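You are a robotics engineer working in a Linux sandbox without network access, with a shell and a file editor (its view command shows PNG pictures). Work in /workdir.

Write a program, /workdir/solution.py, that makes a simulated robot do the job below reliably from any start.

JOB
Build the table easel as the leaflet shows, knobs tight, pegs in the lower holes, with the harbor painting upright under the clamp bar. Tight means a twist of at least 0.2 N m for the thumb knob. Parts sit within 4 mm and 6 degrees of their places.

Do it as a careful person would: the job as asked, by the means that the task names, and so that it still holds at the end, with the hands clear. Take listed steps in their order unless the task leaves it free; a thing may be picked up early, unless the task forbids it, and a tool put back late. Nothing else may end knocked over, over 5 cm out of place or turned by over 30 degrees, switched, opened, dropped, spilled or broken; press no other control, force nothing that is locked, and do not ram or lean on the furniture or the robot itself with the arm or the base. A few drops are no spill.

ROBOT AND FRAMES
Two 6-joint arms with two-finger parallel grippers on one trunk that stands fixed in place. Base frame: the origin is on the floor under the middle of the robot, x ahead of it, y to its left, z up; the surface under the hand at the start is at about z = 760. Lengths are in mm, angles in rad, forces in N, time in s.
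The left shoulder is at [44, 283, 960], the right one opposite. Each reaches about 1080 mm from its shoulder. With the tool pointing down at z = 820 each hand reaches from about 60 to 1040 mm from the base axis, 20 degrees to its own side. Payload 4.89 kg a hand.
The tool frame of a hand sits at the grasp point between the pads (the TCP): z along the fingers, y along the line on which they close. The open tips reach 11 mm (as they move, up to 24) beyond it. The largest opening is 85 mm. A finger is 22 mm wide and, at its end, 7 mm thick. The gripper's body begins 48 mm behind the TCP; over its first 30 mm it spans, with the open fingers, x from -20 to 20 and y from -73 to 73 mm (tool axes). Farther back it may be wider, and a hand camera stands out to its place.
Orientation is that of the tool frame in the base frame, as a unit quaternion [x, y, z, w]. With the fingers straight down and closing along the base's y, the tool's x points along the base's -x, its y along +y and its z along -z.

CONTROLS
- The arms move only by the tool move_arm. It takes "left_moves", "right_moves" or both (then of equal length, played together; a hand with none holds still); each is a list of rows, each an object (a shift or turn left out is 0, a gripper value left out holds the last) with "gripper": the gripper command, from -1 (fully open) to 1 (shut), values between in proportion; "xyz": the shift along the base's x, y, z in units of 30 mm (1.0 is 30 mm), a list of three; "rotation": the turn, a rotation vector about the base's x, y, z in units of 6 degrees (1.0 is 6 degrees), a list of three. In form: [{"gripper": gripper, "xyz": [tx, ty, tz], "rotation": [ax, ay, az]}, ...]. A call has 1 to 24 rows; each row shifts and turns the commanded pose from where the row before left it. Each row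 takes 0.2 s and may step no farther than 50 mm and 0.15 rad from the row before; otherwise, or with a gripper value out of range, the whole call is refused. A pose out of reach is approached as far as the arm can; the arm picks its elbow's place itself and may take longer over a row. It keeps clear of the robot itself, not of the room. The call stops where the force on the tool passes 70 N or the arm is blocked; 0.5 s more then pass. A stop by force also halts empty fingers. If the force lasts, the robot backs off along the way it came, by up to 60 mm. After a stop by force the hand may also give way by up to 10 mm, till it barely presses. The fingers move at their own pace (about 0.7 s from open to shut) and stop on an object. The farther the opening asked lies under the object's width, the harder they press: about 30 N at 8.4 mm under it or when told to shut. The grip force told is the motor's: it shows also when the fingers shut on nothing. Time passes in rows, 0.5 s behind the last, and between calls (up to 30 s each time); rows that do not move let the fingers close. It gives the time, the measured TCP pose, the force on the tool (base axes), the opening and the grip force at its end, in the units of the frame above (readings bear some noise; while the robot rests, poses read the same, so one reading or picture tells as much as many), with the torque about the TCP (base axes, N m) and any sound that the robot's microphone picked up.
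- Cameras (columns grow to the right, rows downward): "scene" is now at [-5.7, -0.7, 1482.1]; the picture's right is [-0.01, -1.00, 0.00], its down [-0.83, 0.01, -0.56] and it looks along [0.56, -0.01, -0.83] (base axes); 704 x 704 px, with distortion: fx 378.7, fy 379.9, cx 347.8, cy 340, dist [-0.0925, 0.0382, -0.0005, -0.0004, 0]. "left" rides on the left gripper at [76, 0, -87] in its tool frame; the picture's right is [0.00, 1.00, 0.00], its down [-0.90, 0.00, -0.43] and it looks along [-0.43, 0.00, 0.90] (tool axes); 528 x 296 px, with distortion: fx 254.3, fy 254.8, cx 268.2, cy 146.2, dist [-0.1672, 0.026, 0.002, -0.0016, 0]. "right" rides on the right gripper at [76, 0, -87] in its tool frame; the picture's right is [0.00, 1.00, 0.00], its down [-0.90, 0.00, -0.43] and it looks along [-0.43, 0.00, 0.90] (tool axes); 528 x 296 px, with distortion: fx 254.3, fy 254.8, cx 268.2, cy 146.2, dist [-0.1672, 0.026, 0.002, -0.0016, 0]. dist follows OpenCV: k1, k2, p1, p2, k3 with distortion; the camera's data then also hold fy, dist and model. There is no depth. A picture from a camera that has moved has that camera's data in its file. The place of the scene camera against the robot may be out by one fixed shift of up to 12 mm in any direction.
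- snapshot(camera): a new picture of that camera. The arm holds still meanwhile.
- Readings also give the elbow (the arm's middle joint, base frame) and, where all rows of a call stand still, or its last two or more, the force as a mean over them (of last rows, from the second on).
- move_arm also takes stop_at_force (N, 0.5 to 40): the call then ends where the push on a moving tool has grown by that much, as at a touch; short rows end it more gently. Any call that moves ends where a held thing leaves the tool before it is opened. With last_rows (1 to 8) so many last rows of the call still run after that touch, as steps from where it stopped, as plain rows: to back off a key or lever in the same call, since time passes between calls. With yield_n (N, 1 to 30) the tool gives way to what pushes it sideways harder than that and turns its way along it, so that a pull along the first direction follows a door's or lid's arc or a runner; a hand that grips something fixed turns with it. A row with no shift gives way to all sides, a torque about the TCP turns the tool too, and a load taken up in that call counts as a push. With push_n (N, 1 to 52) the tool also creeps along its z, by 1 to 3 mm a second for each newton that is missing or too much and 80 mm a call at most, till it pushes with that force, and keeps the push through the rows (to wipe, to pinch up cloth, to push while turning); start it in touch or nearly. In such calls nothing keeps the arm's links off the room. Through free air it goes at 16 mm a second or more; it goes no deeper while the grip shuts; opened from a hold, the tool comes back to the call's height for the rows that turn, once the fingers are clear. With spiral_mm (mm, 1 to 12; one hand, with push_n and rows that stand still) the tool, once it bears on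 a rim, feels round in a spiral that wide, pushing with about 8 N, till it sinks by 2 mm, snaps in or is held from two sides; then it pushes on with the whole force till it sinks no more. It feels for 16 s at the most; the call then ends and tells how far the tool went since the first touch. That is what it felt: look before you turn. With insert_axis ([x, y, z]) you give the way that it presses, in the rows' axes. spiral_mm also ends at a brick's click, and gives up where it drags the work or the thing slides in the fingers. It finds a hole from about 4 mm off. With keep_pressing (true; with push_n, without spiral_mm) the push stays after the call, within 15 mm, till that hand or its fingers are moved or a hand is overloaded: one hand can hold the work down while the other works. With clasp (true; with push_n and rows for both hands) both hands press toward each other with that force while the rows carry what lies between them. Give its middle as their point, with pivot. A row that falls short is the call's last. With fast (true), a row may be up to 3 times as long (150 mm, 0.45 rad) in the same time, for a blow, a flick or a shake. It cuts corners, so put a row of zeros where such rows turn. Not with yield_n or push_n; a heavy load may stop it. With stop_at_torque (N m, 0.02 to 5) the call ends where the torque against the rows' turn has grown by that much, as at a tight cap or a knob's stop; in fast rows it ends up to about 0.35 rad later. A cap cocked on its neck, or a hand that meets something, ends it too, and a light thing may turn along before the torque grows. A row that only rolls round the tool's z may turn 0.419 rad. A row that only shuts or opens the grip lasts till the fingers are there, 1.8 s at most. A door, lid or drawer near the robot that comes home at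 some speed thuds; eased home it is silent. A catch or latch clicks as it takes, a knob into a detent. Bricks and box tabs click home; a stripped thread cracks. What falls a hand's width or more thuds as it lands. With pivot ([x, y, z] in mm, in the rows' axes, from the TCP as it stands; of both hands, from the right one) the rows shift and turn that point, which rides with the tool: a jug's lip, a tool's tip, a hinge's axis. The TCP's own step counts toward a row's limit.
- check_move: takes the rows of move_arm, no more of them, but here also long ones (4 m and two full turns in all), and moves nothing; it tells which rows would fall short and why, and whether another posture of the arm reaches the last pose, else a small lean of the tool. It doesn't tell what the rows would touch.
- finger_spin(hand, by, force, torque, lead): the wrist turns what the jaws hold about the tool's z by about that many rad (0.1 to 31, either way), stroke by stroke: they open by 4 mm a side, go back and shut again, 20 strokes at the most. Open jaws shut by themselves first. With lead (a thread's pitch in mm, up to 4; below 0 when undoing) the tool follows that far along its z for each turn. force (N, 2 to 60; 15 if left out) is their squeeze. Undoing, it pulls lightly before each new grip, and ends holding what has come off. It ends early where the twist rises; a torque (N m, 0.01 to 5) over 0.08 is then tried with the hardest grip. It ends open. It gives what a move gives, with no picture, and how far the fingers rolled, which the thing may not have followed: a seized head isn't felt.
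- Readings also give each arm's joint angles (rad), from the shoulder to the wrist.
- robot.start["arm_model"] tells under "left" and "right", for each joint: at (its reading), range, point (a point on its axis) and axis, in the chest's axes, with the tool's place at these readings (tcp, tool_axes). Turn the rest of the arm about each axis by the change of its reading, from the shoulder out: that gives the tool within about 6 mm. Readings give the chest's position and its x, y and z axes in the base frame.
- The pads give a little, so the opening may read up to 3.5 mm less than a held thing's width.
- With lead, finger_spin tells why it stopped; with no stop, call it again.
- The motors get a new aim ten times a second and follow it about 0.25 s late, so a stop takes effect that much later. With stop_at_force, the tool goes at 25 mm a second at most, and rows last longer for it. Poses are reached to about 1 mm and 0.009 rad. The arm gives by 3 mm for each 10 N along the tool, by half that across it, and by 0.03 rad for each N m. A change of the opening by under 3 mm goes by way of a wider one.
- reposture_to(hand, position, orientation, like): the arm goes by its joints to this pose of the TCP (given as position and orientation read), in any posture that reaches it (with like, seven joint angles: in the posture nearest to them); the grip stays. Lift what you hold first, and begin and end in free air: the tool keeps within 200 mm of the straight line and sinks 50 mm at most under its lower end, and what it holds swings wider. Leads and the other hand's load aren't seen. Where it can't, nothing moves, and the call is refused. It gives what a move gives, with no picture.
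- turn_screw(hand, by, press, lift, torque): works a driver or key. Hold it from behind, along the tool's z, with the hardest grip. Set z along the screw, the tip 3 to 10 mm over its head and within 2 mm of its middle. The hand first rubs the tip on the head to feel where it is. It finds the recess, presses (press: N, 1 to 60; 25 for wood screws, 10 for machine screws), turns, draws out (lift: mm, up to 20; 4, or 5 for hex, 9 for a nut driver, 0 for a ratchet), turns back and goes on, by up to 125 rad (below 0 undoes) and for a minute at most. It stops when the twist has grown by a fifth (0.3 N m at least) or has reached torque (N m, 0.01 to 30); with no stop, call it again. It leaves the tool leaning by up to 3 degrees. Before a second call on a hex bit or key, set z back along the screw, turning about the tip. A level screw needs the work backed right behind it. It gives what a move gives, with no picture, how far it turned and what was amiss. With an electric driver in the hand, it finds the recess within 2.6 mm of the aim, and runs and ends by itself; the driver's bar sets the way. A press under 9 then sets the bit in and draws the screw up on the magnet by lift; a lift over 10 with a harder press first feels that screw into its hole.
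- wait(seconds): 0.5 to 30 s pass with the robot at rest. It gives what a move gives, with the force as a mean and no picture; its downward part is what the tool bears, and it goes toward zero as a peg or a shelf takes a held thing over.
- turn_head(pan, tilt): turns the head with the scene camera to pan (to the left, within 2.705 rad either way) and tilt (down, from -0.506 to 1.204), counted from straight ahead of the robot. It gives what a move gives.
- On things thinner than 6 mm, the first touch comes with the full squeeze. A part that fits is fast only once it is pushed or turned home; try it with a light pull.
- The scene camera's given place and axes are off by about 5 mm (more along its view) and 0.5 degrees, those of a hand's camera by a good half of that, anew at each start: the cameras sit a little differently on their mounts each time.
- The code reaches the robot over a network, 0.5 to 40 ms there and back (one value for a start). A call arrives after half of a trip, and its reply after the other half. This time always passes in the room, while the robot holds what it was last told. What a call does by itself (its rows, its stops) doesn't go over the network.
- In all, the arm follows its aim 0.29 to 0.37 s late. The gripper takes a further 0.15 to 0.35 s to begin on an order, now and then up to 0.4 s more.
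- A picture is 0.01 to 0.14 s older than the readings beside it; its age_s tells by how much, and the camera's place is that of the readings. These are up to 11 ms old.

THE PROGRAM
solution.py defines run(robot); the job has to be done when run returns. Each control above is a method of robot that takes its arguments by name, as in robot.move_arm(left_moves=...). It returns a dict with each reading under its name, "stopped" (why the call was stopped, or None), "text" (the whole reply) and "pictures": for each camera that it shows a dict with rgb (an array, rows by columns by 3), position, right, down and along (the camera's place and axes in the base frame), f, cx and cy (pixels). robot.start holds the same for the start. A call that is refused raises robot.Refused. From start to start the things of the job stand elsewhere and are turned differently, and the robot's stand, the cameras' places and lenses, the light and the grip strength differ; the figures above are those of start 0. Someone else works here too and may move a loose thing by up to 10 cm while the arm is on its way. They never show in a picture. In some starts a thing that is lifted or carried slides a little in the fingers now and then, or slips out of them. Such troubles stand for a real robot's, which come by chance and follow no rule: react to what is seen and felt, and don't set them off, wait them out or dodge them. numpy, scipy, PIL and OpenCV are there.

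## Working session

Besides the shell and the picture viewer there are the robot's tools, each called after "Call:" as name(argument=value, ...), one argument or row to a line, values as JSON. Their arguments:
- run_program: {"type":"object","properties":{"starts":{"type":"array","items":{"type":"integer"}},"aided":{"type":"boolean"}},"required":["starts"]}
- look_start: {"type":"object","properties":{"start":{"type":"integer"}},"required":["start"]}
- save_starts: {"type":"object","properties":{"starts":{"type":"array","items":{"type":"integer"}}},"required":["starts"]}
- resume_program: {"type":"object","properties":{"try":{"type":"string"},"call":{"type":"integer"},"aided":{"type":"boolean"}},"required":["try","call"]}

Start 0 reads:
time: 0.0
left_position: [634.6, 216.2, 1033.8]
left_orientation: [0.0, 1.0, 0.0, 0.0]
left_contact_force: [-0.3, -0.4, 0.4]
left_ft_torque: [-0.01, -0.03, 0.01]
left_width: 85.4
left_gripper_force: 0.2
left_joint angles: [0.119, 0.272, 0.0, 1.541, 1.812, 1.571, 0.119]
left_elbow: [170.3, 399.8, 1370.2]
right_position: [510.5, -231.5, 1073.4]
right_orientation: [0.0, 1.0, 0.0, 0.0]
right_contact_force: [-0.2, -0.3, 0.2]
right_ft_torque: [-0.02, 0.01, -0.01]
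right_width: 85.2
right_gripper_force: 0.0
right_joint angles: [0.119, -0.038, 0.0, 1.787, 1.749, 1.571, 0.119]
right_elbow: [42.9, -414.0, 1384.9]
chest position: [-0.1, 0.1, 960.0]
chest axes: [[1.0, -0.0002, 0.0], [0.0002, 1.0, 0.0], [0.0, 0.0, 1.0]]
head pan, tilt: [-0.01, 0.97]
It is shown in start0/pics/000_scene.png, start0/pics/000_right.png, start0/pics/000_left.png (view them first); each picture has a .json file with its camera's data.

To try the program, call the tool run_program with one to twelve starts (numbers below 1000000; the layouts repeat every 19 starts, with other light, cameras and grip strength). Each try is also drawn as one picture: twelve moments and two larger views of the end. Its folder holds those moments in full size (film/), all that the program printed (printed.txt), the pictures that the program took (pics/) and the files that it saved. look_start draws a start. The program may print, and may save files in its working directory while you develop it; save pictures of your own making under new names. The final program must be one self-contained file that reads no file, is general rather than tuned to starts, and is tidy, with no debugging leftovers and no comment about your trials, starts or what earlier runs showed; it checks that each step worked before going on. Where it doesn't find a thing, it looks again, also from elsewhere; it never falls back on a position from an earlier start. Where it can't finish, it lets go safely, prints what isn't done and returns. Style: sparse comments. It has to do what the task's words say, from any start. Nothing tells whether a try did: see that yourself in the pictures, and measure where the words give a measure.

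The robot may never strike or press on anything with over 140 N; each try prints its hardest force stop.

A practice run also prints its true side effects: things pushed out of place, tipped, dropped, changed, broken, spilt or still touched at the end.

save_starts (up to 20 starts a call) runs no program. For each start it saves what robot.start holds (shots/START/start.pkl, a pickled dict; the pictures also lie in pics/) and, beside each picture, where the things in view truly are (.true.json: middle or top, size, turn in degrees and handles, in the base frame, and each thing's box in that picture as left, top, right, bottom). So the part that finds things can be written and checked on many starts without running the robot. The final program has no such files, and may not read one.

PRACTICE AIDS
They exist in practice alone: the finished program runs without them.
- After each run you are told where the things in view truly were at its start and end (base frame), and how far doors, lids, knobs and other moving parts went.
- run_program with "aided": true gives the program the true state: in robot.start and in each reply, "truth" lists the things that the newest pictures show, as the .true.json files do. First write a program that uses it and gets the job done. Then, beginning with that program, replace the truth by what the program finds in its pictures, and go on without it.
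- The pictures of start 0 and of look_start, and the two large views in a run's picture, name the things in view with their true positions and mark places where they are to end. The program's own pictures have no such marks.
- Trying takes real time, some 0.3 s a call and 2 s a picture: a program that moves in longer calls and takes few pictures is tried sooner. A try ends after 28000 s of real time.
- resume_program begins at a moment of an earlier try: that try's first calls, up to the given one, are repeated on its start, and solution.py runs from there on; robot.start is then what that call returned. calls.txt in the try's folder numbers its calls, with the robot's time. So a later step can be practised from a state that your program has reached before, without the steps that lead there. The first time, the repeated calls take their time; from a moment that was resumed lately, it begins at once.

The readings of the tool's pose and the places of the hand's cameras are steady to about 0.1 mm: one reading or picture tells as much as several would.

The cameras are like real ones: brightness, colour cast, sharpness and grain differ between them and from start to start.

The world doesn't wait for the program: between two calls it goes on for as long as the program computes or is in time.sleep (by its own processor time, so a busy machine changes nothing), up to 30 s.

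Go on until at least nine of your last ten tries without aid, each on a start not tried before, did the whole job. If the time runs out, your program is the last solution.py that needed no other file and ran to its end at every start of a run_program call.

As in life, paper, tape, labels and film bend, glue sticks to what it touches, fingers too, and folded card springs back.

```bash
cd /workdir; ls -laR . | head -50; cat start0/pics/*.json; nproc; free -g; python3 -c "import cv2, scipy, numpy; print(cv2.__version__, scipy.__version__, numpy.__version__)"
```

```text
.:
total 16
drwxr-xr-x  4 agent agent 4096 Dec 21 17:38 .
drwxr-xr-x 22 root  root  4096 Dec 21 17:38 ..
drwxr-xr-x  2 agent agent 4096 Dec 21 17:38 pics
drwxr-xr-x  3 agent agent 4096 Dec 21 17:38 start0

./pics:
total 8
drwxr-xr-x 2 agent agent 4096 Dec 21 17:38 .
drwxr-xr-x 4 agent agent 4096 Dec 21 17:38 ..

./start0:
total 12
drwxr-xr-x 3 agent agent 4096 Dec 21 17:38 .
drwxr-xr-x 4 agent agent 4096 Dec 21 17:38 ..
drwxr-xr-x 2 agent agent 4096 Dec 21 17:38 pics

./start0/pics:
total 1068
drwxr-xr-x 2 agent agent   4096 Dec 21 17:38 .
drwxr-xr-x 3 agent agent   4096 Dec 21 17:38 ..
-rw-r--r-- 1 agent agent    272 Jan  1  1970 000_left.json
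-rw-r--r-- 1 agent agent 215709 Jan  1  1970 000_left.png
-rw-r--r-- 1 agent agent    272 Jan  1  1970 000_right.json
-rw-r--r-- 1 agent agent 229857 Jan  1  1970 000_right.png
-rw-r--r-- 1 agent agent    270 Jan  1  1970 000_scene.json
-rw-r--r-- 1 agent agent 621471 Jan  1  1970 000_scene.png
{"position": [557.6, 216.3, 1119.4], "right": [0.0013, 1.0, -0.0002], "down": [0.9023, -0.0011, 0.4311], "along": [0.4311, -0.0007, -0.9023], "f": 254.3, "cx": 268.2, "cy": 146.2, "fy": 254.8, "dist": [-0.1672, 0.026, 0.002, -0.0016, 0], "model": "radial", "age_s": 0.091}{"position": [434.1, -232.3, 1159.7], "right": [0.0016, 1.0, 0.0002], "down": [0.9022, -0.0015, 0.4312], "along": [0.4312, -0.0006, -0.9022], "f": 254.3, "cx": 268.2, "cy": 146.2, "fy": 254.8, "dist": [-0.1672, 0.026, 0.002, -0.0016, 0], "model": "radial", "age_s": 0.089}{"position": [-5.7, -0.7, 1482.1], "right": [-0.0099, -1.0, 0.0], "down": [-0.8251, 0.0082, -0.565], "along": [0.565, -0.0056, -0.8251], "f": 378.7, "cx": 347.8, "cy": 340.0, "fy": 379.9, "dist": [-0.0925, 0.0382, -0.0005, -0.0004, 0], "model": "radial", "age_s": 0.071}2
               total        used        free      shared  buff/cache   available
Mem:               3           0           3           0           0           3
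Swap:              0           0           0
4.12.0 1.16.1 2.3.5
```

View /workdir/start0/pics/000_scene.png

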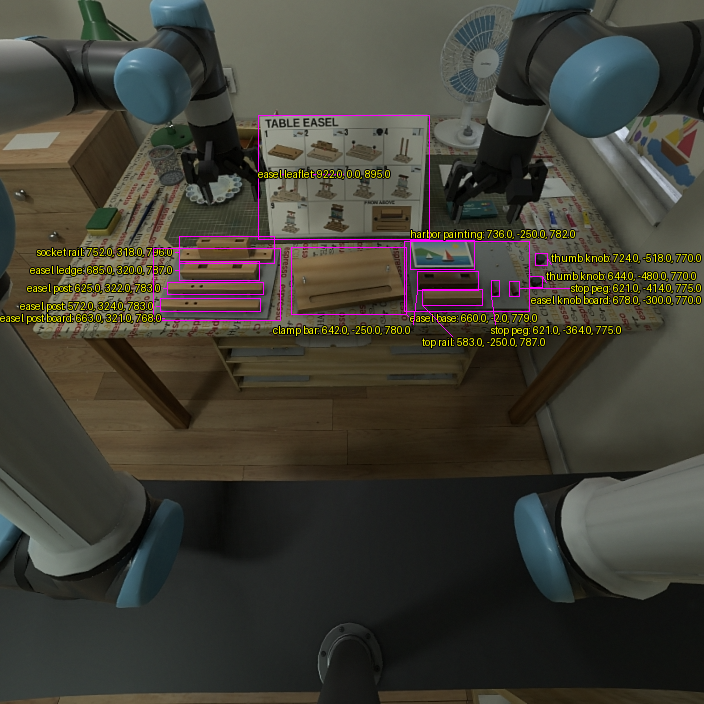

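View /workdir/start0/pics/000_right.png

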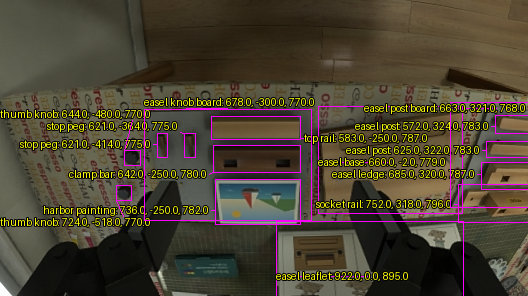

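View /workdir/start0/pics/000_left.png

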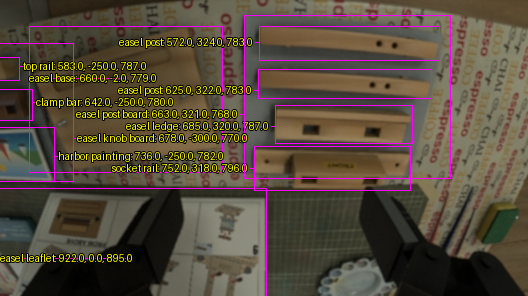

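Call:
save_starts(
  starts=[0,1,2,3,4,5,6,7,8,9,10,11,12,13,14,15,16,17,18],
)

```text
shots/0: start.pkl, pics/000_scene.true.json, pics/000_right.true.json, pics/000_left.true.json
shots/1: start.pkl, pics/000_scene.true.json, pics/000_right.true.json, pics/000_left.true.json
shots/2: start.pkl, pics/000_scene.true.json, pics/000_right.true.json, pics/000_left.true.json
shots/3: start.pkl, pics/000_scene.true.json, pics/000_right.true.json, pics/000_left.true.json
shots/4: start.pkl, pics/000_scene.true.json, pics/000_right.true.json, pics/000_left.true.json
shots/5: start.pkl, pics/000_scene.true.json, pics/000_right.true.json, pics/000_left.true.json
shots/6: start.pkl, pics/000_scene.true.json, pics/000_right.true.json, pics/000_left.true.json
shots/7: start.pkl, pics/000_scene.true.json, pics/000_right.true.json, pics/000_left.true.json
shots/8: start.pkl, pics/000_scene.true.json, pics/000_right.true.json, pics/000_left.true.json
shots/9: start.pkl, pics/000_scene.true.json, pics/000_right.true.json, pics/000_left.true.json
shots/10: start.pkl, pics/000_scene.true.json, pics/000_right.true.json, pics/000_left.true.json
shots/11: start.pkl, pics/000_scene.true.json, pics/000_right.true.json, pics/000_left.true.json
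shots/12: start.pkl, pics/000_scene.true.json, pics/000_right.true.json, pics/000_left.true.json
shots/13: start.pkl, pics/000_scene.true.json, pics/000_right.true.json, pics/000_left.true.json
shots/14: start.pkl, pics/000_scene.true.json, pics/000_right.true.json, pics/000_left.true.json
shots/15: start.pkl, pics/000_scene.true.json, pics/000_right.true.json, pics/000_left.true.json
shots/16: start.pkl, pics/000_scene.true.json, pics/000_right.true.json, pics/000_left.true.json
shots/17: start.pkl, pics/000_scene.true.json, pics/000_right.true.json, pics/000_left.true.json
shots/18: start.pkl, pics/000_scene.true.json, pics/000_right.true.json, pics/000_left.true.json
```

```bash
cd /workdir; ls -R shots/0; cat shots/0/pics/000_scene.true.json; python3 -c "
import pickle
d=pickle.load(open('shots/0/start.pkl','rb'))
for k,v in d.items():
    if k=='pictures':
        for c,p in v.items(): print(c,{kk:(vv if kk!='rgb' else vv.shape) for kk,vv in p.items()})
    else: print(k,':',v)
"
```

```text
shots/0:
pics
start.pkl

shots/0/pics:
000_left.json
000_left.png
000_left.true.json
000_right.json
000_right.png
000_right.true.json
000_scene.json
000_scene.png
000_scene.true.json
{"time_s": 0.0, "things": [{"name": "easel base", "centre": [660.0, -2.0, 779.0], "size": [260.0, 170.0, 39.0], "yaw": -81.0, "tilt": 0, "foot_top_z": [760.0, 799.0], "box": [291, 247, 406, 314]}, {"name": "socket rail", "centre": [752.0, 318.0, 796.0], "size": [248.0, 41.0, 55.0], "yaw": -92.0, "tilt": 0, "foot_top_z": [768.0, 823.0], "box": [179, 236, 274, 263]}, {"name": "easel post", "centre": [572.0, 324.0, 783.0], "size": [240.0, 22.0, 14.0], "yaw": -92.0, "tilt": 0, "foot_top_z": [776.0, 790.0], "box": [160, 298, 260, 311]}, {"name": "stop peg", "centre": [621.0, -364.0, 775.0], "size": [15.0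, 15.0, 42.0], "yaw": -90.0, "tilt": 90, "foot_top_z": [767.0, 784.0], "box": [491, 280, 499, 296]}, {"name": "easel post", "centre": [625.0, 322.0, 783.0], "size": [240.0, 22.0, 14.0], "yaw": -92.0, "tilt": 0, "foot_top_z": [776.0, 790.0], "box": [167, 282, 263, 294]}, {"name": "stop peg", "centre": [621.0, -414.0, 775.0], "size": [15.0, 15.0, 42.0], "yaw": -90.0, "tilt": 90, "foot_top_z": [767.0, 784.0], "box": [509, 281, 519, 296]}, {"name": "easel ledge", "centre": [685.0, 320.0, 787.0], "size": [190.0, 45.0, 23.0], "yaw": -92.0, "tilt": 0, "foot_top_z": [776.0, 799.0], "box": [179, 261, 259, 280]}, {"name": "harbor painting", "centre": [736.0, -250.0, 782.0], "size": [152.0, 102.0, 4.0], "yaw": -90.0, "tilt": 0, "foot_top_z": [780.0, 784.0], "box": [410, 240, 474, 269]}, {"name": "clamp bar", "centre": [642.0, -250.0, 780.0], "size": [144.0, 41.0, 20.0], "yaw": -90.0, "tilt": 0, "foot_top_z": [770.0, 790.0], "box": [417, 271, 478, 290]}, {"name": "top rail", "centre": [583.0, -250.0, 787.0], "size": [136.0, 28.0, 22.0], "yaw": -90.0, "tilt": 0, "foot_top_z": [776.0, 798.0], "box": [422, 289, 482, 305]}, {"name": "thumb knob", "centre": [724.0, -518.0, 770.0], "size": [27.0, 27.0, 21.0], "yaw": 167.0, "tilt": 0, "foot_top_z": [760.0, 781.0], "box": [535, 253, 547, 265]}, {"name": "thumb knob", "centre": [644.0, -480.0, 770.0], "size": [27.0, 27.0, 21.0], "yaw": -20.0, "tilt": 0, "foot_top_z": [760.0, 781.0], "box": [529, 276, 542, 287]}, {"name": "easel post board", "centre": [663.0, 321.0, 768.0], "size": [280.0, 235.0, 16.0], "yaw": -92.0, "tilt": 0, "foot_top_z": [760.0, 776.0], "box": [153, 248, 280, 320]}, {"name": "easel knob board", "centre": [678.0, -300.0, 770.0], "size": [280.0, 235.0, 20.0], "yaw": -90.0, "tilt": 0, "foot_top_z": [760.0, 780.0], "box": [404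, 241, 529, 311]}, {"name": "easel leaflet", "centre": [922.0, 0.0, 895.0], "size": [420.0, 193.0, 265.0], "yaw": -90.0, "tilt": 0, "foot_top_z": [762.0, 1027.0], "box": [258, 115, 429, 239]}]}stopped : None
text : time: 0.0
left_position: [634.6, 216.2, 1033.8]
left_orientation: [0.0, 1.0, 0.0, 0.0]
left_contact_force: [-0.3, -0.4, 0.4]
left_ft_torque: [-0.01, -0.03, 0.01]
left_width: 85.4
left_gripper_force: 0.2
left_joint angles: [0.119, 0.272, 0.0, 1.541, 1.812, 1.571, 0.119]
left_elbow: [170.3, 399.8, 1370.2]
right_position: [510.5, -231.5, 1073.4]
right_orientation: [0.0, 1.0, 0.0, 0.0]
right_contact_force: [-0.2, -0.3, 0.2]
right_ft_torque: [-0.02, 0.01, -0.01]
right_width: 85.2
right_gripper_force: 0.0
right_joint angles: [0.119, -0.038, 0.0, 1.787, 1.749, 1.571, 0.119]
right_elbow: [42.9, -414.0, 1384.9]
chest position: [-0.1, 0.1, 960.0]
chest axes: [[1.0, -0.0002, 0.0], [0.0002, 1.0, 0.0], [0.0, 0.0, 1.0]]
head pan, tilt: [-0.01, 0.97]
time : 0.0
left_position : [634.6, 216.2, 1033.8]
left_orientation : [0.0, 1.0, 0.0, 0.0]
left_contact_force : [-0.3, -0.4, 0.4]
left_ft_torque : [-0.01, -0.03, 0.01]
left_width : 85.4
left_gripper_force : 0.2
left_joint angles : [0.119, 0.272, 0.0, 1.541, 1.812, 1.571, 0.119]
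left_elbow : [170.3, 399.8, 1370.2]
right_position : [510.5, -231.5, 1073.4]
right_orientation : [0.0, 1.0, 0.0, 0.0]
right_contact_force : [-0.2, -0.3, 0.2]
right_ft_torque : [-0.02, 0.01, -0.01]
right_width : 85.2
right_gripper_force : 0.0
right_joint angles : [0.119, -0.038, 0.0, 1.787, 1.749, 1.571, 0.119]
right_elbow : [42.9, -414.0, 1384.9]
chest position : [-0.1, 0.1, 960.0]
chest axes : [[1.0, -0.0002, 0.0], [0.0002, 1.0, 0.0], [0.0, 0.0, 1.0]]
head pan, tilt : [-0.01, 0.97]
scene {'position': array([-5.7000e+00, -7.0000e-01,  1.4821e+03]), 'right': array([-0.0099, -1.    ,  0.    ]), 'down': array([-0.8251,  0.0082, -0.565 ]), 'along': array([ 0.565 , -0.0056, -0.8251]), 'f': 378.7, 'cx': 347.8, 'cy': 340.0, 'fy': 379.9, 'dist': array([-0.0925,  0.0382, -0.0005, -0.0004,  0.    ]), 'model': 'radial', 'age_s': 0.071, 'rgb': (704, 704, 3)}
right {'position': array([ 434.1, -232.3, 1159.7]), 'right': array([1.6e-03, 1.0e+00, 2.0e-04]), 'down': array([ 0.9022, -0.0015,  0.4312]), 'along': array([ 4.312e-01, -6.000e-04, -9.022e-01]), 'f': 254.3, 'cx': 268.2, 'cy': 146.2, 'fy': 254.8, 'dist': array([-0.1672,  0.026 ,  0.002 , -0.0016,  0.    ]), 'model': 'radial', 'age_s': 0.089, 'rgb': (296, 528, 3)}
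left {'position': array([ 557.6,  216.3, 1119.4]), 'right': array([ 1.3e-03,  1.0e+00, -2.0e-04]), 'down': array([ 0.9023, -0.0011,  0.4311]), 'along': array([ 4.311e-01, -7.000e-04, -9.023e-01]), 'f': 254.3, 'cx': 268.2, 'cy': 146.2, 'fy': 254.8, 'dist': array([-0.1672,  0.026 ,  0.002 , -0.0016,  0.    ]), 'model': 'radial', 'age_s': 0.091, 'rgb': (296, 528, 3)}
arm_model : {'left': {'at': [0.11903, 0.27157, 0.0, 1.54043, 1.81218, 1.5708, 0.11868], 'range': [[-2.96706, 2.96706], [-1.65806, 1.95477], [0.0, 0.0], [0.03491, 2.86234], [-1.15192, 4.76475], [-2.96706, 2.96706], [-3.05433, 3.05433]], 'point': [[60.0, 420.0, 0.0], [43.6, 283.0, 0.0], [43.6, 283.0, 0.0], [172.4, 399.5, 409.4], [550.3, 354.3, 315.8], [535.3, 228.2, 315.8], [634.6, 216.4, 215.8]], 'axis': [[0.0, 0.0, -1.0], [0.1187, 0.9929, 0.0], [0.0, 0.0, 0.0], [0.1187, 0.9929, 0.0], [-0.1187, -0.9929, 0.0], [0.9929, -0.1187, 0.0001], [-0.0001, 0.0001, 1.0]], 'slides': [False, False, False, False, False, False, False], 'tcp': [634.6, 216.4, 73.7], 'tool_axes': [[-1.0, 0.0002, -0.0001], [0.0002, 1.0, -0.0001], [0.0001, -0.0001, -1.0]]}, 'right': {'at': [0.11833, -0.03822, 0.0, 1.78687, 1.74899, 1.57045, 0.11868], 'range': [[-2.96706, 2.96706], [-1.65806, 1.95477], [0.0, 0.0], [0.03491, 2.86234], [-1.15192, 4.76475], [-2.96706, 2.96706], [-3.05433, 3.05433]], 'point': [[60.0, -420.0, 0.0], [43.7, -283.0, 0.0], [43.7, -283.0, 0.0], [43.0, -415.0, 424.7], [426.1, -369.4, 355.4], [411.1, -243.3, 355.4], [510.5, -231.5, 255.4]], 'axis': [[0.0, 0.0, 1.0], [-0.118, 0.993, 0.0], [0.0, 0.0, 0.0], [-0.118, 0.993, 0.0], [0.118, -0.993, 0.0], [-0.993, -0.118, -0.0003], [0.0003, 0.0004, -1.0]], 'slides': [False, False, False, False, False, False, False], 'tcp': [510.5, -231.4, 113.3], 'tool_axes': [[-1.0, 0.0003, -0.0003], [0.0003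, 1.0, 0.0004], [0.0003, 0.0004, -1.0]]}}
```

```bash
cd /workdir; python3 -c "
import json,pickle
for s in range(19):
    d=json.load(open(f'shots/{s}/pics/000_scene.true.json'))
    st=pickle.load(open(f'shots/{s}/start.pkl','rb'))
    print('---',s, st['left_position'],st['right_position'],st['head pan, tilt'],st['pictures']['scene']['position'], st['chest position'])
    for t in d['things']:
        print('   %-18s'%t['name'],t['centre'],t['size'],t['yaw'],t['tilt'],t['foot_top_z'])
" | head -170
```

```text
--- 0 [634.6, 216.2, 1033.8] [510.5, -231.5, 1073.4] [-0.01, 0.97] [-5.7000e+00 -7.0000e-01  1.4821e+03] [-0.1, 0.1, 960.0]
   easel base         [660.0, -2.0, 779.0] [260.0, 170.0, 39.0] -81.0 0 [760.0, 799.0]
   socket rail        [752.0, 318.0, 796.0] [248.0, 41.0, 55.0] -92.0 0 [768.0, 823.0]
   easel post         [572.0, 324.0, 783.0] [240.0, 22.0, 14.0] -92.0 0 [776.0, 790.0]
   stop peg           [621.0, -364.0, 775.0] [15.0, 15.0, 42.0] -90.0 90 [767.0, 784.0]
   easel post         [625.0, 322.0, 783.0] [240.0, 22.0, 14.0] -92.0 0 [776.0, 790.0]
   stop peg           [621.0, -414.0, 775.0] [15.0, 15.0, 42.0] -90.0 90 [767.0, 784.0]
   easel ledge        [685.0, 320.0, 787.0] [190.0, 45.0, 23.0] -92.0 0 [776.0, 799.0]
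   harbor painting    [736.0, -250.0, 782.0] [152.0, 102.0, 4.0] -90.0 0 [780.0, 784.0]
   clamp bar          [642.0, -250.0, 780.0] [144.0, 41.0, 20.0] -90.0 0 [770.0, 790.0]
   top rail           [583.0, -250.0, 787.0] [136.0, 28.0, 22.0] -90.0 0 [776.0, 798.0]
   thumb knob         [724.0, -518.0, 770.0] [27.0, 27.0, 21.0] 167.0 0 [760.0, 781.0]
   thumb knob         [644.0, -480.0, 770.0] [27.0, 27.0, 21.0] -20.0 0 [760.0, 781.0]
   easel post board   [663.0, 321.0, 768.0] [280.0, 235.0, 16.0] -92.0 0 [760.0, 776.0]
   easel knob board   [678.0, -300.0, 770.0] [280.0, 235.0, 20.0] -90.0 0 [760.0, 780.0]
   easel leaflet      [922.0, 0.0, 895.0] [420.0, 193.0, 265.0] -90.0 0 [762.0, 1027.0]
--- 1 [529.6, 183.0, 1030.4] [683.4, -294.5, 1004.5] [-0.017, 0.806] [   5.1   -1.6 1496.1] [0.1, 0.1, 959.9]
   easel base         [714.0, 34.0, 779.0] [260.0, 170.0, 39.0] 177.0 0 [760.0, 799.0]
   socket rail        [815.0, 341.0, 796.0] [248.0, 41.0, 55.0] -90.0 0 [768.0, 823.0]
   easel post         [594.0, 268.0, 771.0] [240.0, 22.0, 14.0] 93.0 23 [760.0, 781.0]
   stop peg           [671.0, -314.0, 775.0] [15.0, 15.0, 42.0] -90.0 90 [767.0, 784.0]
   easel post         [688.0, 341.0, 783.0] [240.0, 22.0, 14.0] -90.0 0 [776.0, 790.0]
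   stop peg           [671.0, -364.0, 775.0] [15.0, 15.0, 42.0] -90.0 90 [767.0, 784.0]
   easel ledge        [748.0, 341.0, 787.0] [190.0, 45.0, 23.0] -90.0 0 [776.0, 799.0]
   harbor painting    [786.0, -200.0, 782.0] [152.0, 102.0, 4.0] -90.0 0 [780.0, 784.0]
   clamp bar          [692.0, -200.0, 780.0] [144.0, 41.0, 20.0] -90.0 0 [770.0, 790.0]
   top rail           [633.0, -200.0, 787.0] [136.0, 28.0, 22.0] -90.0 0 [776.0, 798.0]
   thumb knob         [615.0, -442.0, 770.0] [27.0, 27.0, 21.0] -152.0 0 [760.0, 781.0]
   thumb knob         [773.0, -314.0, 778.0] [27.0, 27.0, 21.0] 6.0 0 [768.0, 789.0]
   easel knob board   [728.0, -250.0, 770.0] [280.0, 235.0, 20.0] -90.0 0 [760.0, 780.0]
   easel post board   [726.0, 341.0, 768.0] [280.0, 235.0, 16.0] -90.0 0 [760.0, 776.0]Traceback (most recent call last):
  File "<string>", line 8, in <module>
    print('   %-18s'%t['name'],t['centre'],t['size'],t['yaw'],t['tilt'],t['foot_top_z'])
                                           ~^^^^^^^^
KeyError: 'size'
```

```bash
cd /workdir; python3 -c "
import cv2,numpy as np
ims=[]
for s in range(19):
    im=cv2.imread(f'shots/{s}/pics/000_scene.png')
    ims.append(im[60:400,60:660])
ims.append(ims[0]*0)
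for k in range(2):
    rows=[np.hstack(ims[k*10+i*2:k*10+i*2+2]) for i in range(5)]
    cv2.imwrite(f'pics/all{k}.png',np.vstack(rows))
im=cv2.imread('shots/0/pics/000_scene.png')
cv2.imwrite('pics/leaf0.png',cv2.resize(im[105:245,250:440],None,fx=6,fy=6,interpolation=cv2.INTER_CUBIC))
"
```

```text
(no output)
```

View /workdir/pics/all0.png

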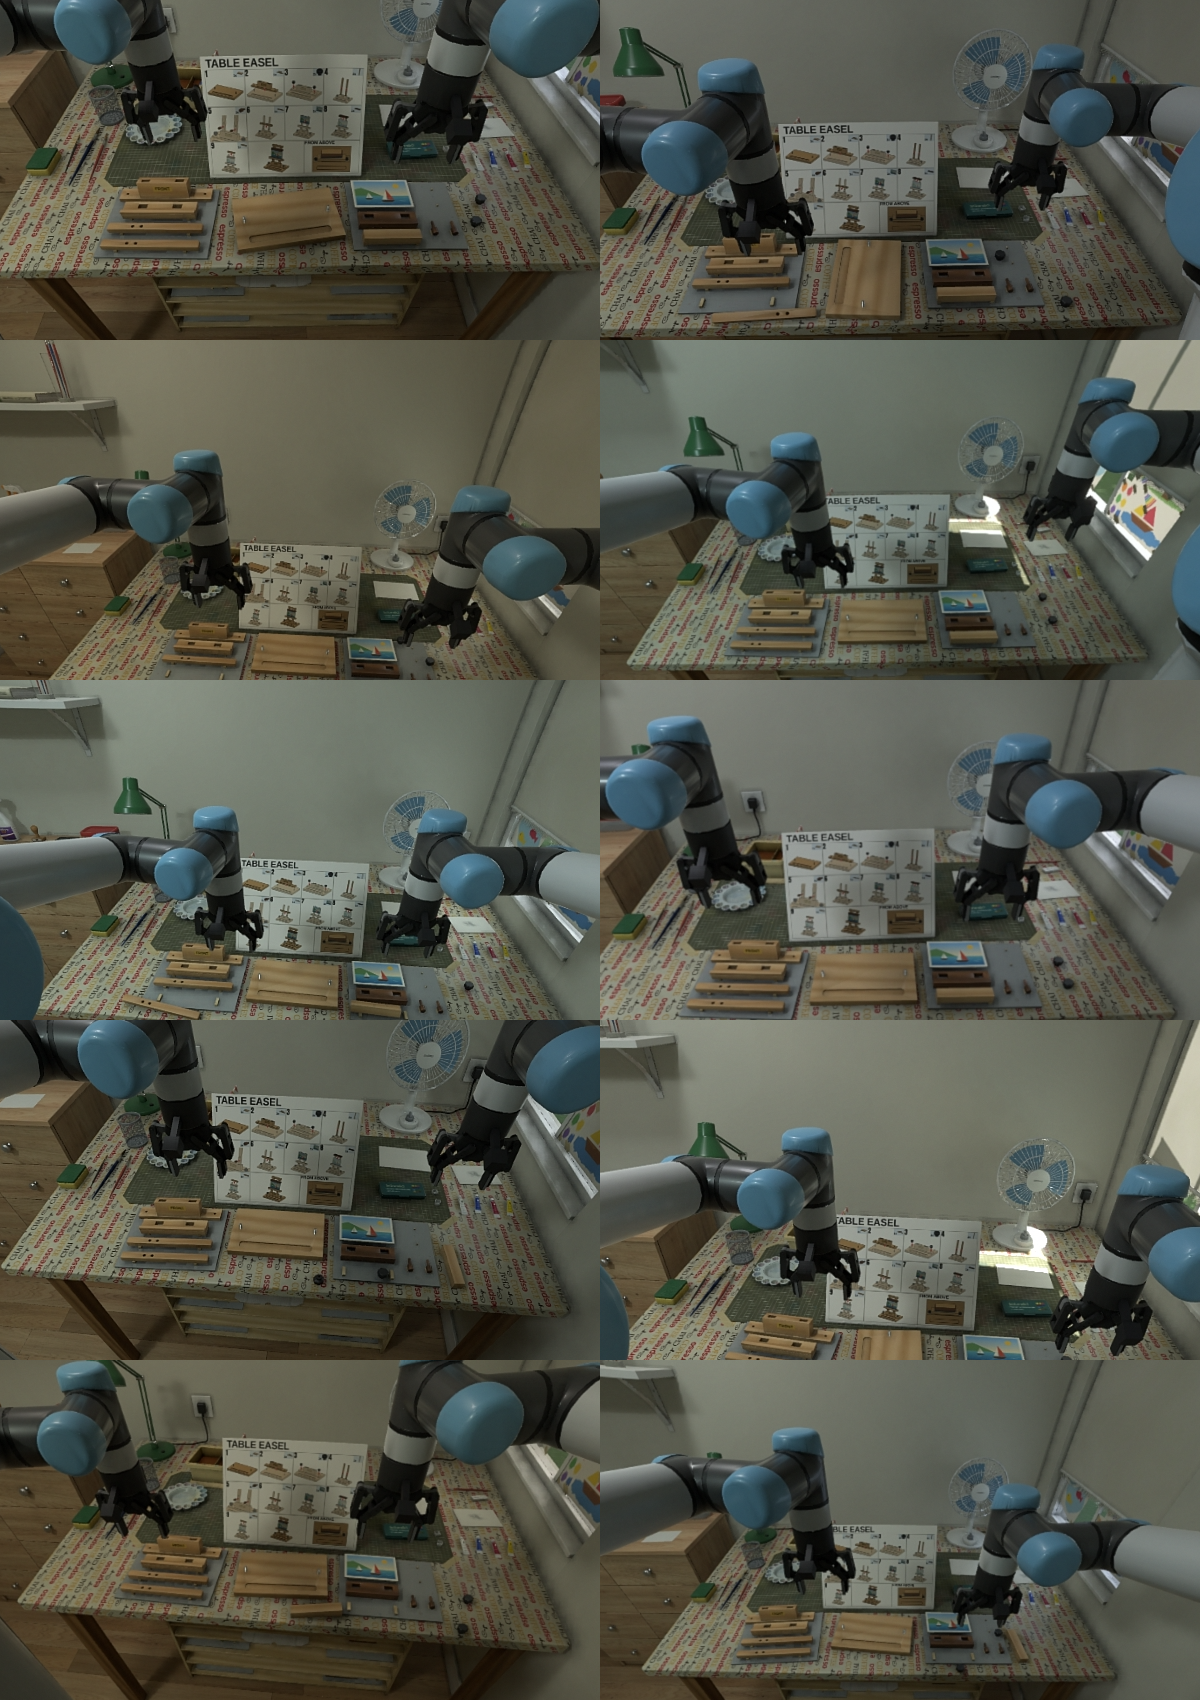

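View /workdir/pics/all1.png

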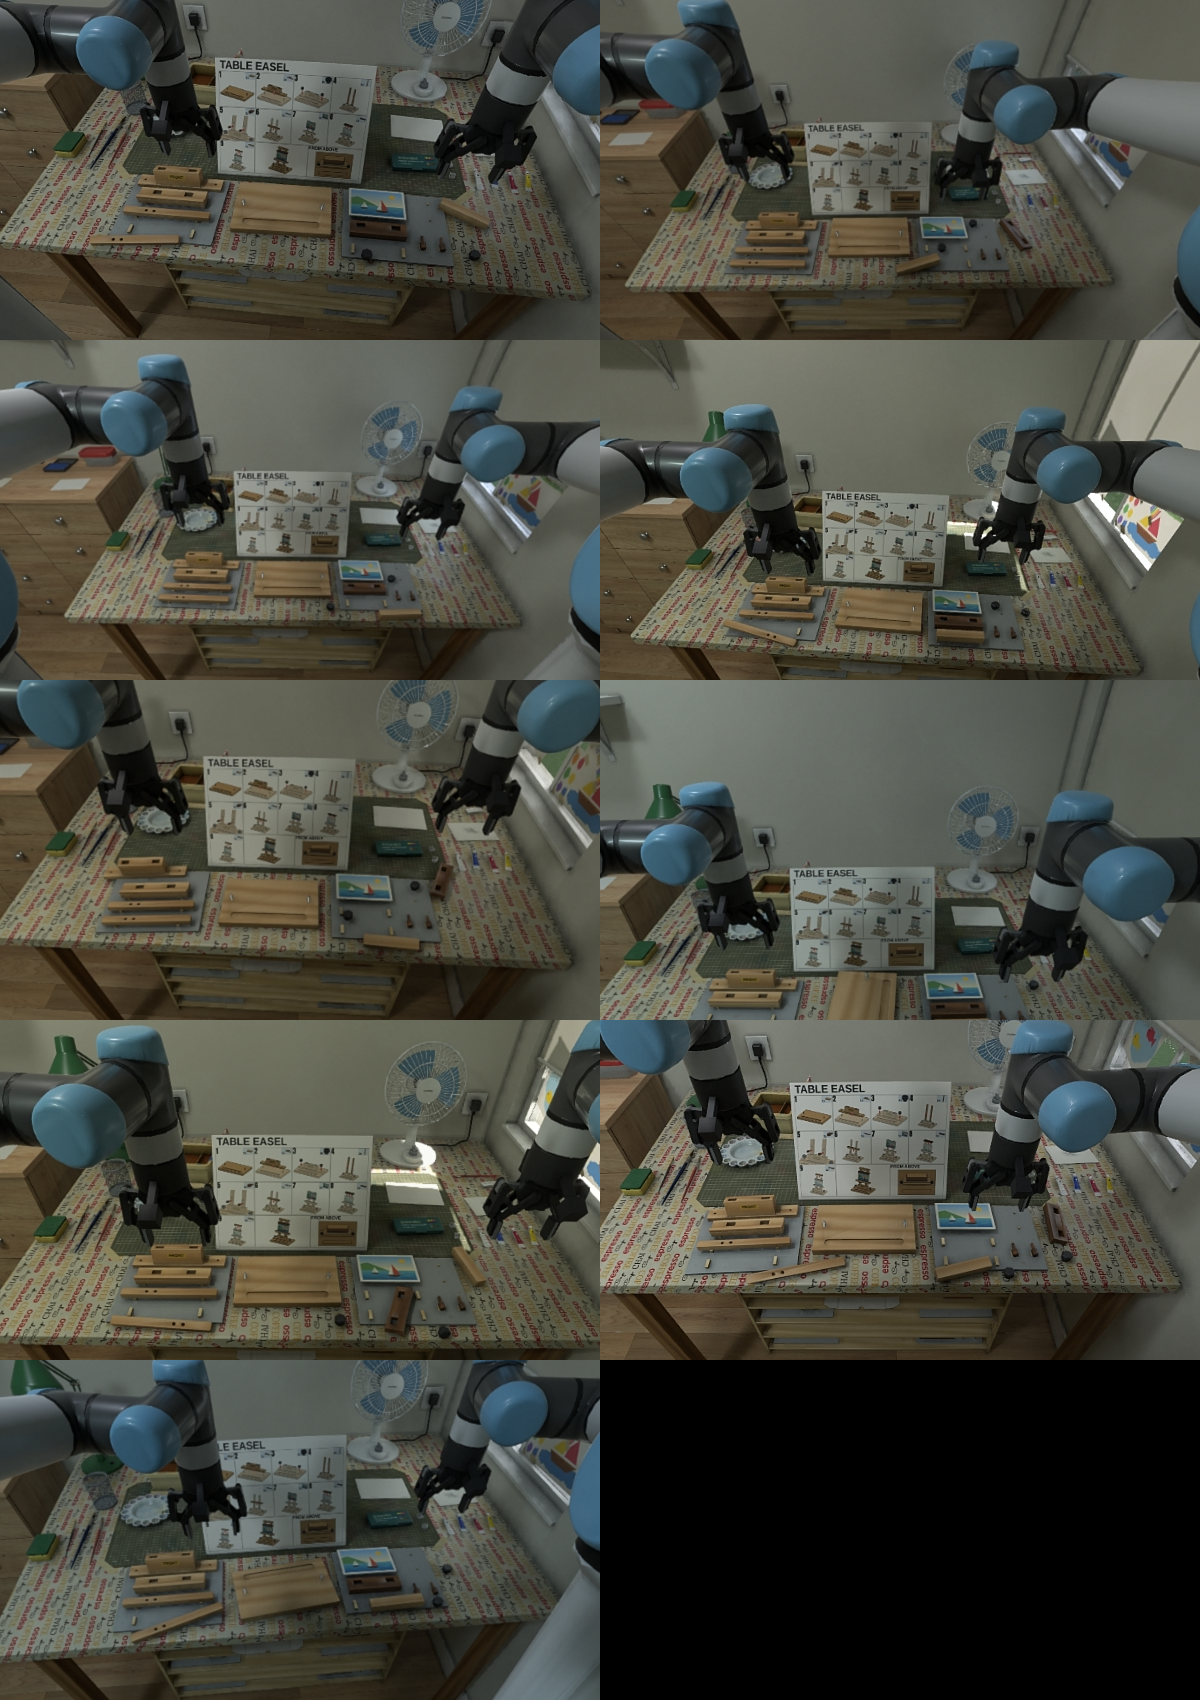

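```bash
cd /workdir; python3 -c "
import json,pickle
from collections import defaultdict
T=defaultdict(list)
for s in range(19):
    seen=set()
    for c in ['scene','left','right']:
        d=json.load(open(f'shots/{s}/pics/000_{c}.true.json'))
        for t in d['things']:
            if 'centre' not in t or 'size' not in t:
                print(s,t); continue
            key=(t['name'],tuple(t['centre']))
            if key in seen: continue
            seen.add(key)
            T[t['name']].append((s,t))
for n,l in T.items():
    print(n,l[0][1]['size'])
    print('; '.join('%d:(%d,%d,%d) y%d t%d'%(s,*t['centre'],t['yaw'],t['tilt']) for s,t in l))
for s in range(19):
    st=pickle.load(open(f'shots/{s}/start.pkl','rb'))
    print(s, st['left_position'],st['right_position'],st['head pan, tilt'],st['pictures']['scene']['position'], round(st['pictures']['scene']['f']), round(st['pictures']['left']['f']))
"
```

```text
1 {'name': 'watercolour set lid', 'centre': [984.0, -325.0, 779.0], 'handles': [[949.0, -328.0, 777.0]], 'moves': 'turns', 'axis': [-0.07, 1.0, 0.0], 'pivot': [1019.0, -323.0, 774.0], 'now': -0.0, 'shut_open': [0.0, 184.0], 'box': [423, 260, 473, 277]}
1 {'name': 'watercolour set lid', 'centre': [984.0, -325.0, 779.0], 'handles': [[949.0, -328.0, 777.0]], 'moves': 'turns', 'axis': [-0.07, 1.0, 0.0], 'pivot': [1019.0, -323.0, 774.0], 'now': -0.0, 'shut_open': [0.0, 184.0]}
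1 {'name': 'watercolour set lid', 'centre': [984.0, -325.0, 779.0], 'handles': [[949.0, -328.0, 777.0]], 'moves': 'turns', 'axis': [-0.07, 1.0, 0.0], 'pivot': [1019.0, -323.0, 774.0], 'now': -0.0, 'shut_open': [0.0, 184.0], 'box': [208, 243, 291, 273]}
3 {'name': 'watercolour set lid', 'centre': [934.0, -375.0, 779.0], 'handles': [[899.0, -378.0, 777.0]], 'moves': 'turns', 'axis': [-0.07, 1.0, 0.0], 'pivot': [969.0, -373.0, 774.0], 'now': -0.0, 'shut_open': [0.0, 184.0], 'box': [427, 277, 468, 291]}
3 {'name': 'watercolour set lid', 'centre': [934.0, -375.0, 779.0], 'handles': [[899.0, -378.0, 777.0]], 'moves': 'turns', 'axis': [-0.07, 1.0, 0.0], 'pivot': [969.0, -373.0, 774.0], 'now': -0.0, 'shut_open': [0.0, 184.0], 'box': [29, 247, 78, 271]}
3 {'name': 'watercolour set lid', 'centre': [934.0, -375.0, 779.0], 'handles': [[899.0, -378.0, 777.0]], 'moves': 'turns', 'axis': [-0.07, 1.0, 0.0], 'pivot': [969.0, -373.0, 774.0], 'now': -0.0, 'shut_open': [0.0, 184.0], 'box': [236, 213, 306, 241]}
18 {'name': 'watercolour set lid', 'centre': [934.0, -425.0, 779.0], 'handles': [[899.0, -428.0, 777.0]], 'moves': 'turns', 'axis': [-0.07, 1.0, 0.0], 'pivot': [969.0, -423.0, 774.0], 'now': -0.0, 'shut_open': [0.0, 184.0], 'box': [426, 209, 473, 227]}
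18 {'name': 'watercolour set lid', 'centre': [934.0, -425.0, 779.0], 'handles': [[899.0, -428.0, 777.0]], 'moves': 'turns', 'axis': [-0.07, 1.0, 0.0], 'pivot': [969.0, -423.0, 774.0], 'now': -0.0, 'shut_open': [0.0, 184.0], 'box': [13, 231, 65, 262]}
18 {'name': 'watercolour set lid', 'centre': [934.0, -425.0, 779.0], 'handles': [[899.0, -428.0, 777.0]], 'moves': 'turns', 'axis': [-0.07, 1.0, 0.0], 'pivot': [969.0, -423.0, 774.0], 'now': -0.0, 'shut_open': [0.0, 184.0], 'box': [218, 237, 296, 266]}
easel base [260.0, 170.0, 39.0]
0:(660,-2,779) y-81 t0; 1:(714,34,779) y177 t0; 2:(755,50,779) y-90 t0; 3:(667,13,779) y-90 t0; 4:(733,52,779) y-92 t0; 5:(714,42,779) y-91 t0; 6:(705,100,779) y-90 t0; 7:(712,66,779) y-176 t0; 8:(739,106,779) y-87 t0; 9:(739,61,779) y-96 t0; 10:(649,102,779) y-89 t0; 11:(705,50,779) y-90 t0; 12:(745,-3,779) y-90 t0; 13:(739,91,779) y-92 t0; 14:(722,106,779) y-89 t0; 15:(723,49,779) y-5 t0; 16:(749,10,779) y-89 t0; 17:(750,66,779) y-90 t0; 18:(661,-57,779) y98 t0
socket rail [248.0, 41.0, 55.0]
0:(752,318,796) y-92 t0; 1:(815,341,796) y-90 t0; 2:(816,350,796) y-90 t0; 3:(746,327,796) y-92 t0; 4:(816,350,796) y-90 t0; 5:(804,339,796) y-94 t0; 6:(758,398,796) y-88 t0; 7:(812,347,796) y-95 t0; 8:(811,428,796) y-92 t0; 9:(808,407,796) y-86 t0; 10:(716,406,796) y-91 t0; 11:(763,358,796) y-92 t0; 12:(815,319,796) y-92 t0; 13:(805,414,796) y-90 t0; 14:(828,491,796) y94 t0; 15:(807,363,796) y-91 t0; 16:(816,300,796) y-90 t0; 17:(812,377,796) y-87 t0; 18:(766,250,796) y-90 t0
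easel post [240.0, 22.0, 14.0]
0:(572,324,783) y-92 t0; 0:(625,322,783) y-92 t0; 1:(594,268,771) y93 t23; 1:(688,341,783) y-90 t0; 2:(594,272,767) y-87 t0; 2:(690,350,783) y-90 t0; 3:(566,332,783) y-92 t0; 3:(620,331,783) y-92 t0; 4:(602,420,773) y-99 t12; 4:(690,350,783) y-90 t0; 5:(625,352,783) y-94 t0; 5:(678,348,783) y-94 t0; 6:(577,391,783) y-88 t0; 6:(631,393,783) y-88 t0; 7:(605,366,776) y-100 t32; 7:(686,358,783) y-95 t0; 8:(631,433,783) y-92 t0; 8:(685,432,783) y-92 t0; 9:(630,379,783) y-86 t0; 9:(684,383,783) y-86 t0; 10:(501,469,773) y-85 t15; 10:(590,407,783) y-91 t0; 11:(583,363,783) y-92 t0; 11:(637,362,783) y-92 t0; 12:(635,325,783) y-92 t0; 12:(689,323,783) y-92 t0; 13:(604,443,780) y79 t15; 13:(678,413,783) y-90 t0; 14:(630,426,783) y-86 t0; 14:(684,429,783) y-86 t0; 15:(632,314,781) y90 t3; 15:(579,302,767) y-91 t0; 16:(601,302,772) y87 t18; 16:(690,300,783) y-90 t0; 17:(606,227,772) y-76 t33; 17:(685,371,783) y-87 t0; 18:(564,220,779) y-74 t8; 18:(640,250,783) y-90 t0
stop peg [15.0, 15.0, 42.0]
0:(621,-364,775) y-90 t90; 0:(621,-414,775) y-90 t90; 1:(671,-314,775) y-90 t90; 1:(671,-364,775) y-90 t90; 2:(671,-314,775) y-90 t90; 2:(671,-364,775) y-90 t90; 3:(621,-364,775) y-90 t90; 3:(621,-414,775) y-90 t90; 4:(671,-314,775) y-90 t90; 4:(671,-364,775) y-90 t90; 5:(663,-316,775) y-92 t90; 5:(662,-366,775) y-92 t90; 6:(621,-264,775) y-90 t90; 6:(621,-314,775) y-90 t90; 7:(671,-314,775) y-90 t90; 7:(671,-364,775) y-90 t90; 8:(671,-264,775) y-90 t90; 8:(671,-314,775) y-90 t90; 9:(671,-314,775) y-90 t90; 9:(671,-364,775) y-90 t90; 10:(571,-264,775) y-90 t90; 10:(571,-314,775) y-90 t90; 11:(621,-314,775) y-90 t90; 11:(621,-364,775) y-90 t90; 12:(671,-364,775) y-90 t90; 12:(671,-414,775) y-90 t90; 13:(671,-264,775) y-90 t90; 13:(671,-314,775) y-90 t90; 14:(671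,-264,775) y-90 t90; 14:(671,-314,775) y-90 t90; 15:(671,-314,775) y-90 t90; 15:(671,-364,775) y-90 t90; 16:(671,-364,775) y-90 t90; 16:(671,-414,775) y-90 t90; 17:(671,-314,775) y-90 t90; 17:(671,-364,775) y-90 t90; 18:(621,-414,775) y-90 t90; 18:(621,-464,775) y-90 t90
easel ledge [190.0, 45.0, 23.0]
0:(685,320,787) y-92 t0; 1:(748,341,787) y-90 t0; 2:(750,350,787) y-90 t0; 3:(680,329,787) y-92 t0; 4:(750,350,787) y-90 t0; 5:(738,344,787) y-94 t0; 6:(691,396,787) y-88 t0; 7:(746,353,787) y-95 t0; 8:(745,430,787) y-92 t0; 9:(744,387,787) y-86 t0; 10:(650,406,787) y-91 t0; 11:(697,360,787) y-92 t0; 12:(749,321,787) y-92 t0; 13:(738,414,787) y-90 t0; 14:(743,433,787) y-86 t0; 15:(740,364,787) y-91 t0; 16:(750,300,787) y-90 t0; 17:(745,374,787) y-87 t0; 18:(700,250,787) y-90 t0
harbor painting [152.0, 102.0, 4.0]
0:(736,-250,782) y-90 t0; 1:(786,-200,782) y-90 t0; 2:(786,-200,782) y-90 t0; 3:(736,-250,782) y-90 t0; 4:(786,-200,782) y-90 t0; 5:(782,-205,782) y-92 t0; 6:(736,-150,782) y-90 t0; 7:(786,-200,782) y-90 t0; 8:(786,-150,782) y-90 t0; 9:(786,-200,782) y-90 t0; 10:(686,-150,782) y-90 t0; 11:(736,-200,782) y-90 t0; 12:(786,-250,782) y-90 t0; 13:(786,-150,782) y-90 t0; 14:(786,-150,782) y-90 t0; 15:(786,-200,782) y-90 t0; 16:(786,-250,782) y-90 t0; 17:(786,-200,782) y-90 t0; 18:(736,-300,782) y-90 t0
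clamp bar [144.0, 41.0, 20.0]
0:(642,-250,780) y-90 t0; 1:(692,-200,780) y-90 t0; 2:(692,-200,780) y-90 t0; 3:(642,-250,780) y-90 t0; 4:(692,-200,780) y-90 t0; 5:(688,-202,780) y-92 t0; 6:(642,-150,780) y-90 t0; 7:(692,-200,780) y-90 t0; 8:(692,-150,780) y-90 t0; 9:(692,-200,780) y-90 t0; 10:(592,-150,780) y-90 t0; 11:(718,-452,767) y-164 t10; 12:(692,-250,780) y-90 t0; 13:(692,-150,780) y-90 t0; 14:(839,-386,772) y-22 t0; 15:(692,-200,780) y-90 t0; 16:(647,-259,775) y-21 t10; 17:(775,-451,767) y173 t10; 18:(642,-300,780) y-90 t0
top rail [136.0, 28.0, 22.0]
0:(583,-250,787) y-90 t0; 1:(633,-200,787) y-90 t0; 2:(596,-289,776) y97 t14; 3:(583,-250,787) y-90 t0; 4:(642,-178,783) y85 t20; 5:(629,-200,787) y-92 t0; 6:(632,-382,771) y-176 t0; 7:(633,-200,787) y-90 t0; 8:(607,1,775) y97 t4; 9:(687,-423,771) y-176 t0; 10:(686,-390,776) y66 t4; 11:(573,-100,782) y104 t9; 12:(586,-351,774) y-87 t90; 13:(633,-150,787) y-90 t0; 14:(593,-207,775) y-94 t20; 15:(633,-200,787) y-90 t0; 16:(809,-475,772) y12 t1; 17:(603,-175,778) y104 t13; 18:(570,-341,785) y-92 t5
thumb knob [27.0, 27.0, 21.0]
0:(724,-518,770) y167 t0; 0:(644,-480,770) y-20 t0; 1:(615,-442,770) y-152 t0; 1:(773,-314,778) y6 t0; 2:(838,-308,778) y41 t0; 2:(743,-383,778) y135 t0; 3:(763,-527,770) y125 t0; 3:(657,-522,770) y89 t0; 4:(593,-353,770) y141 t0; 4:(767,-479,770) y144 t0; 5:(667,-478,770) y54 t0; 5:(750,-481,770) y55 t0; 6:(579,-187,778) y-175 t0; 6:(552,-23,770) y-84 t180; 7:(705,-70,770) y-53 t0; 7:(760,-384,778) y83 t0; 8:(697,-422,770) y-21 t0; 8:(588,-386,770) y1 t0; 9:(738,-371,778) y-153 t0; 9:(586,-215,770) y-46 t0; 10:(547,-395,770) y126 t0; 10:(512,-120,778) y11 t0; 11:(758,-308,778) y47 t0; 11:(643,-184,778) y-81 t0; 12:(746,-357,778) y-88 t0; 12:(616,-129,770) y-163 t0; 13:(769,-376,770) y-175 t180;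 13:(779,-276,778) y-136 t0; 14:(676,-102,778) y154 t0; 14:(803,-298,778) y-172 t0; 15:(794,-439,770) y140 t0; 15:(626,-427,770) y-111 t0; 16:(583,-350,773) y-87 t90; 16:(616,-114,770) y27 t0; 17:(595,-287,770) y-129 t0; 17:(650,-446,770) y159 t0; 18:(693,-532,770) y152 t0; 18:(566,-455,778) y167 t0
easel post board [280.0, 235.0, 16.0]
0:(663,321,768) y-92 t0; 1:(726,341,768) y-90 t0; 2:(728,350,768) y-90 t0; 3:(658,330,768) y-92 t0; 4:(728,350,768) y-90 t0; 5:(716,345,768) y-94 t0; 6:(669,395,768) y-88 t0; 7:(724,355,768) y-95 t0; 8:(723,431,768) y-92 t0; 9:(722,386,768) y-86 t0; 10:(628,407,768) y-91 t0; 11:(675,360,768) y-92 t0; 12:(727,322,768) y-92 t0; 13:(716,414,768) y-90 t0; 14:(721,431,768) y-86 t0; 15:(718,364,768) y-91 t0; 16:(728,300,768) y-90 t0; 17:(723,373,768) y-87 t0; 18:(678,250,768) y-90 t0
easel knob board [280.0, 235.0, 20.0]
0:(678,-300,770) y-90 t0; 1:(728,-250,770) y-90 t0; 2:(728,-250,770) y-90 t0; 3:(678,-300,770) y-90 t0; 4:(728,-250,770) y-90 t0; 5:(722,-253,770) y-92 t0; 6:(678,-200,770) y-90 t0; 7:(728,-250,770) y-90 t0; 8:(728,-200,770) y-90 t0; 9:(728,-250,770) y-90 t0; 10:(628,-200,770) y-90 t0; 11:(678,-250,770) y-90 t0; 12:(728,-300,770) y-90 t0; 13:(728,-200,770) y-90 t0; 14:(728,-200,770) y-90 t0; 15:(728,-250,770) y-90 t0; 16:(728,-300,770) y-90 t0; 17:(728,-250,770) y-90 t0; 18:(678,-350,770) y-90 t0
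easel leaflet [420.0, 193.0, 265.0]
0:(922,0,895) y-90 t0; 4:(972,50,895) y-90 t0; 6:(922,100,895) y-90 t0; 7:(972,50,895) y-90 t0; 10:(872,100,895) y-90 t0; 18:(922,-50,895) y-90 t0
empty half pan [16.0, 19.0, 10.0]
1:(945,-435,767) y-108 t0; 3:(895,-485,767) y-108 t0; 14:(945,-385,767) y-108 t0
0 [634.6, 216.2, 1033.8] [510.5, -231.5, 1073.4] [-0.01, 0.97] [-5.7000e+00 -7.0000e-01  1.4821e+03] 379 254
1 [529.6, 183.0, 1030.4] [683.4, -294.5, 1004.5] [-0.017, 0.806] [   5.1   -1.6 1496.1] 405 254
2 [564.1, 206.2, 1104.1] [507.1, -238.4, 1073.7] [0.082, 0.679] [  11.5    7.9 1508.2] 316 254
3 [542.5, 141.3, 1035.2] [630.6, -385.3, 1094.2] [-0.019, 0.819] [   4.3   -1.7 1495. ] 317 254
4 [595.9, 188.6, 1013.9] [604.0, -202.0, 1021.9] [0.08, 0.719] [   9.6    7.7 1504.4] 342 254
5 [616.7, 273.4, 1085.4] [587.3, -208.3, 1058.8] [-0.028, 0.754] [   8.    -2.7 1500.9] 390 254
6 [560.4, 233.1, 1073.5] [576.0, -268.7, 1076.6] [0.101, 0.976] [  -6.6    8.  1481.6] 348 254
7 [629.1, 189.6, 1050.7] [520.2, -284.4, 1049.1] [0.087, 0.648] [  12.9    8.6 1511.4] 404 254
8 [581.6, 385.0, 1020.6] [548.1, -116.0, 1075.8] [0.112, 0.942] [  -4.3    9.1 1484.3] 348 254
9 [539.4, 152.4, 1103.1] [520.6, -208.0, 1027.8] [0.01, 0.803] [5.2000e+00 1.0000e+00 1.4963e+03] 297 254
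10 [555.7, 278.5, 1019.1] [502.2, -248.8, 1056.7] [0.113, 1.019] [  -9.9    8.7 1478.2] 348 254
11 [582.7, 269.3, 1095.9] [569.5, -185.7, 1045.2] [-0.019, 0.927] [  -2.7   -1.6 1485.6] 298 254
12 [591.2, 216.7, 1103.4] [608.4, -325.7, 1063.7] [0.017, 0.897] [-6.0000e-01  1.5000e+00  1.4881e+03] 288 254
13 [532.2, 262.8, 1080.5] [628.3, -201.4, 1066.2] [0.079, 0.803] [   5.     7.2 1496.5] 324 254
14 [576.0, 298.6, 1097.0] [641.2, -293.6, 1077.6] [0.058, 0.925] [  -2.6    4.9 1485.7] 371 254
15 [623.4, 269.7, 1056.3] [496.0, -260.9, 1074.0] [-0.03, 0.665] [  12.4   -2.8 1509.5] 378 254
16 [528.4, 187.1, 1079.2] [539.6, -380.7, 1090.2] [0.003, 0.824] [4.0000e+00 3.0000e-01 1.4945e+03] 405 254
17 [600.4, 262.2, 1088.2] [568.8, -203.4, 1005.4] [-0.002, 0.951] [-4.3000e+00 -1.0000e-01  1.4836e+03] 387 254
18 [599.7, 92.1, 1020.9] [630.9, -405.8, 1023.7] [-0.094, 0.958] [  -5.2   -7.6 1483. ] 356 254
```

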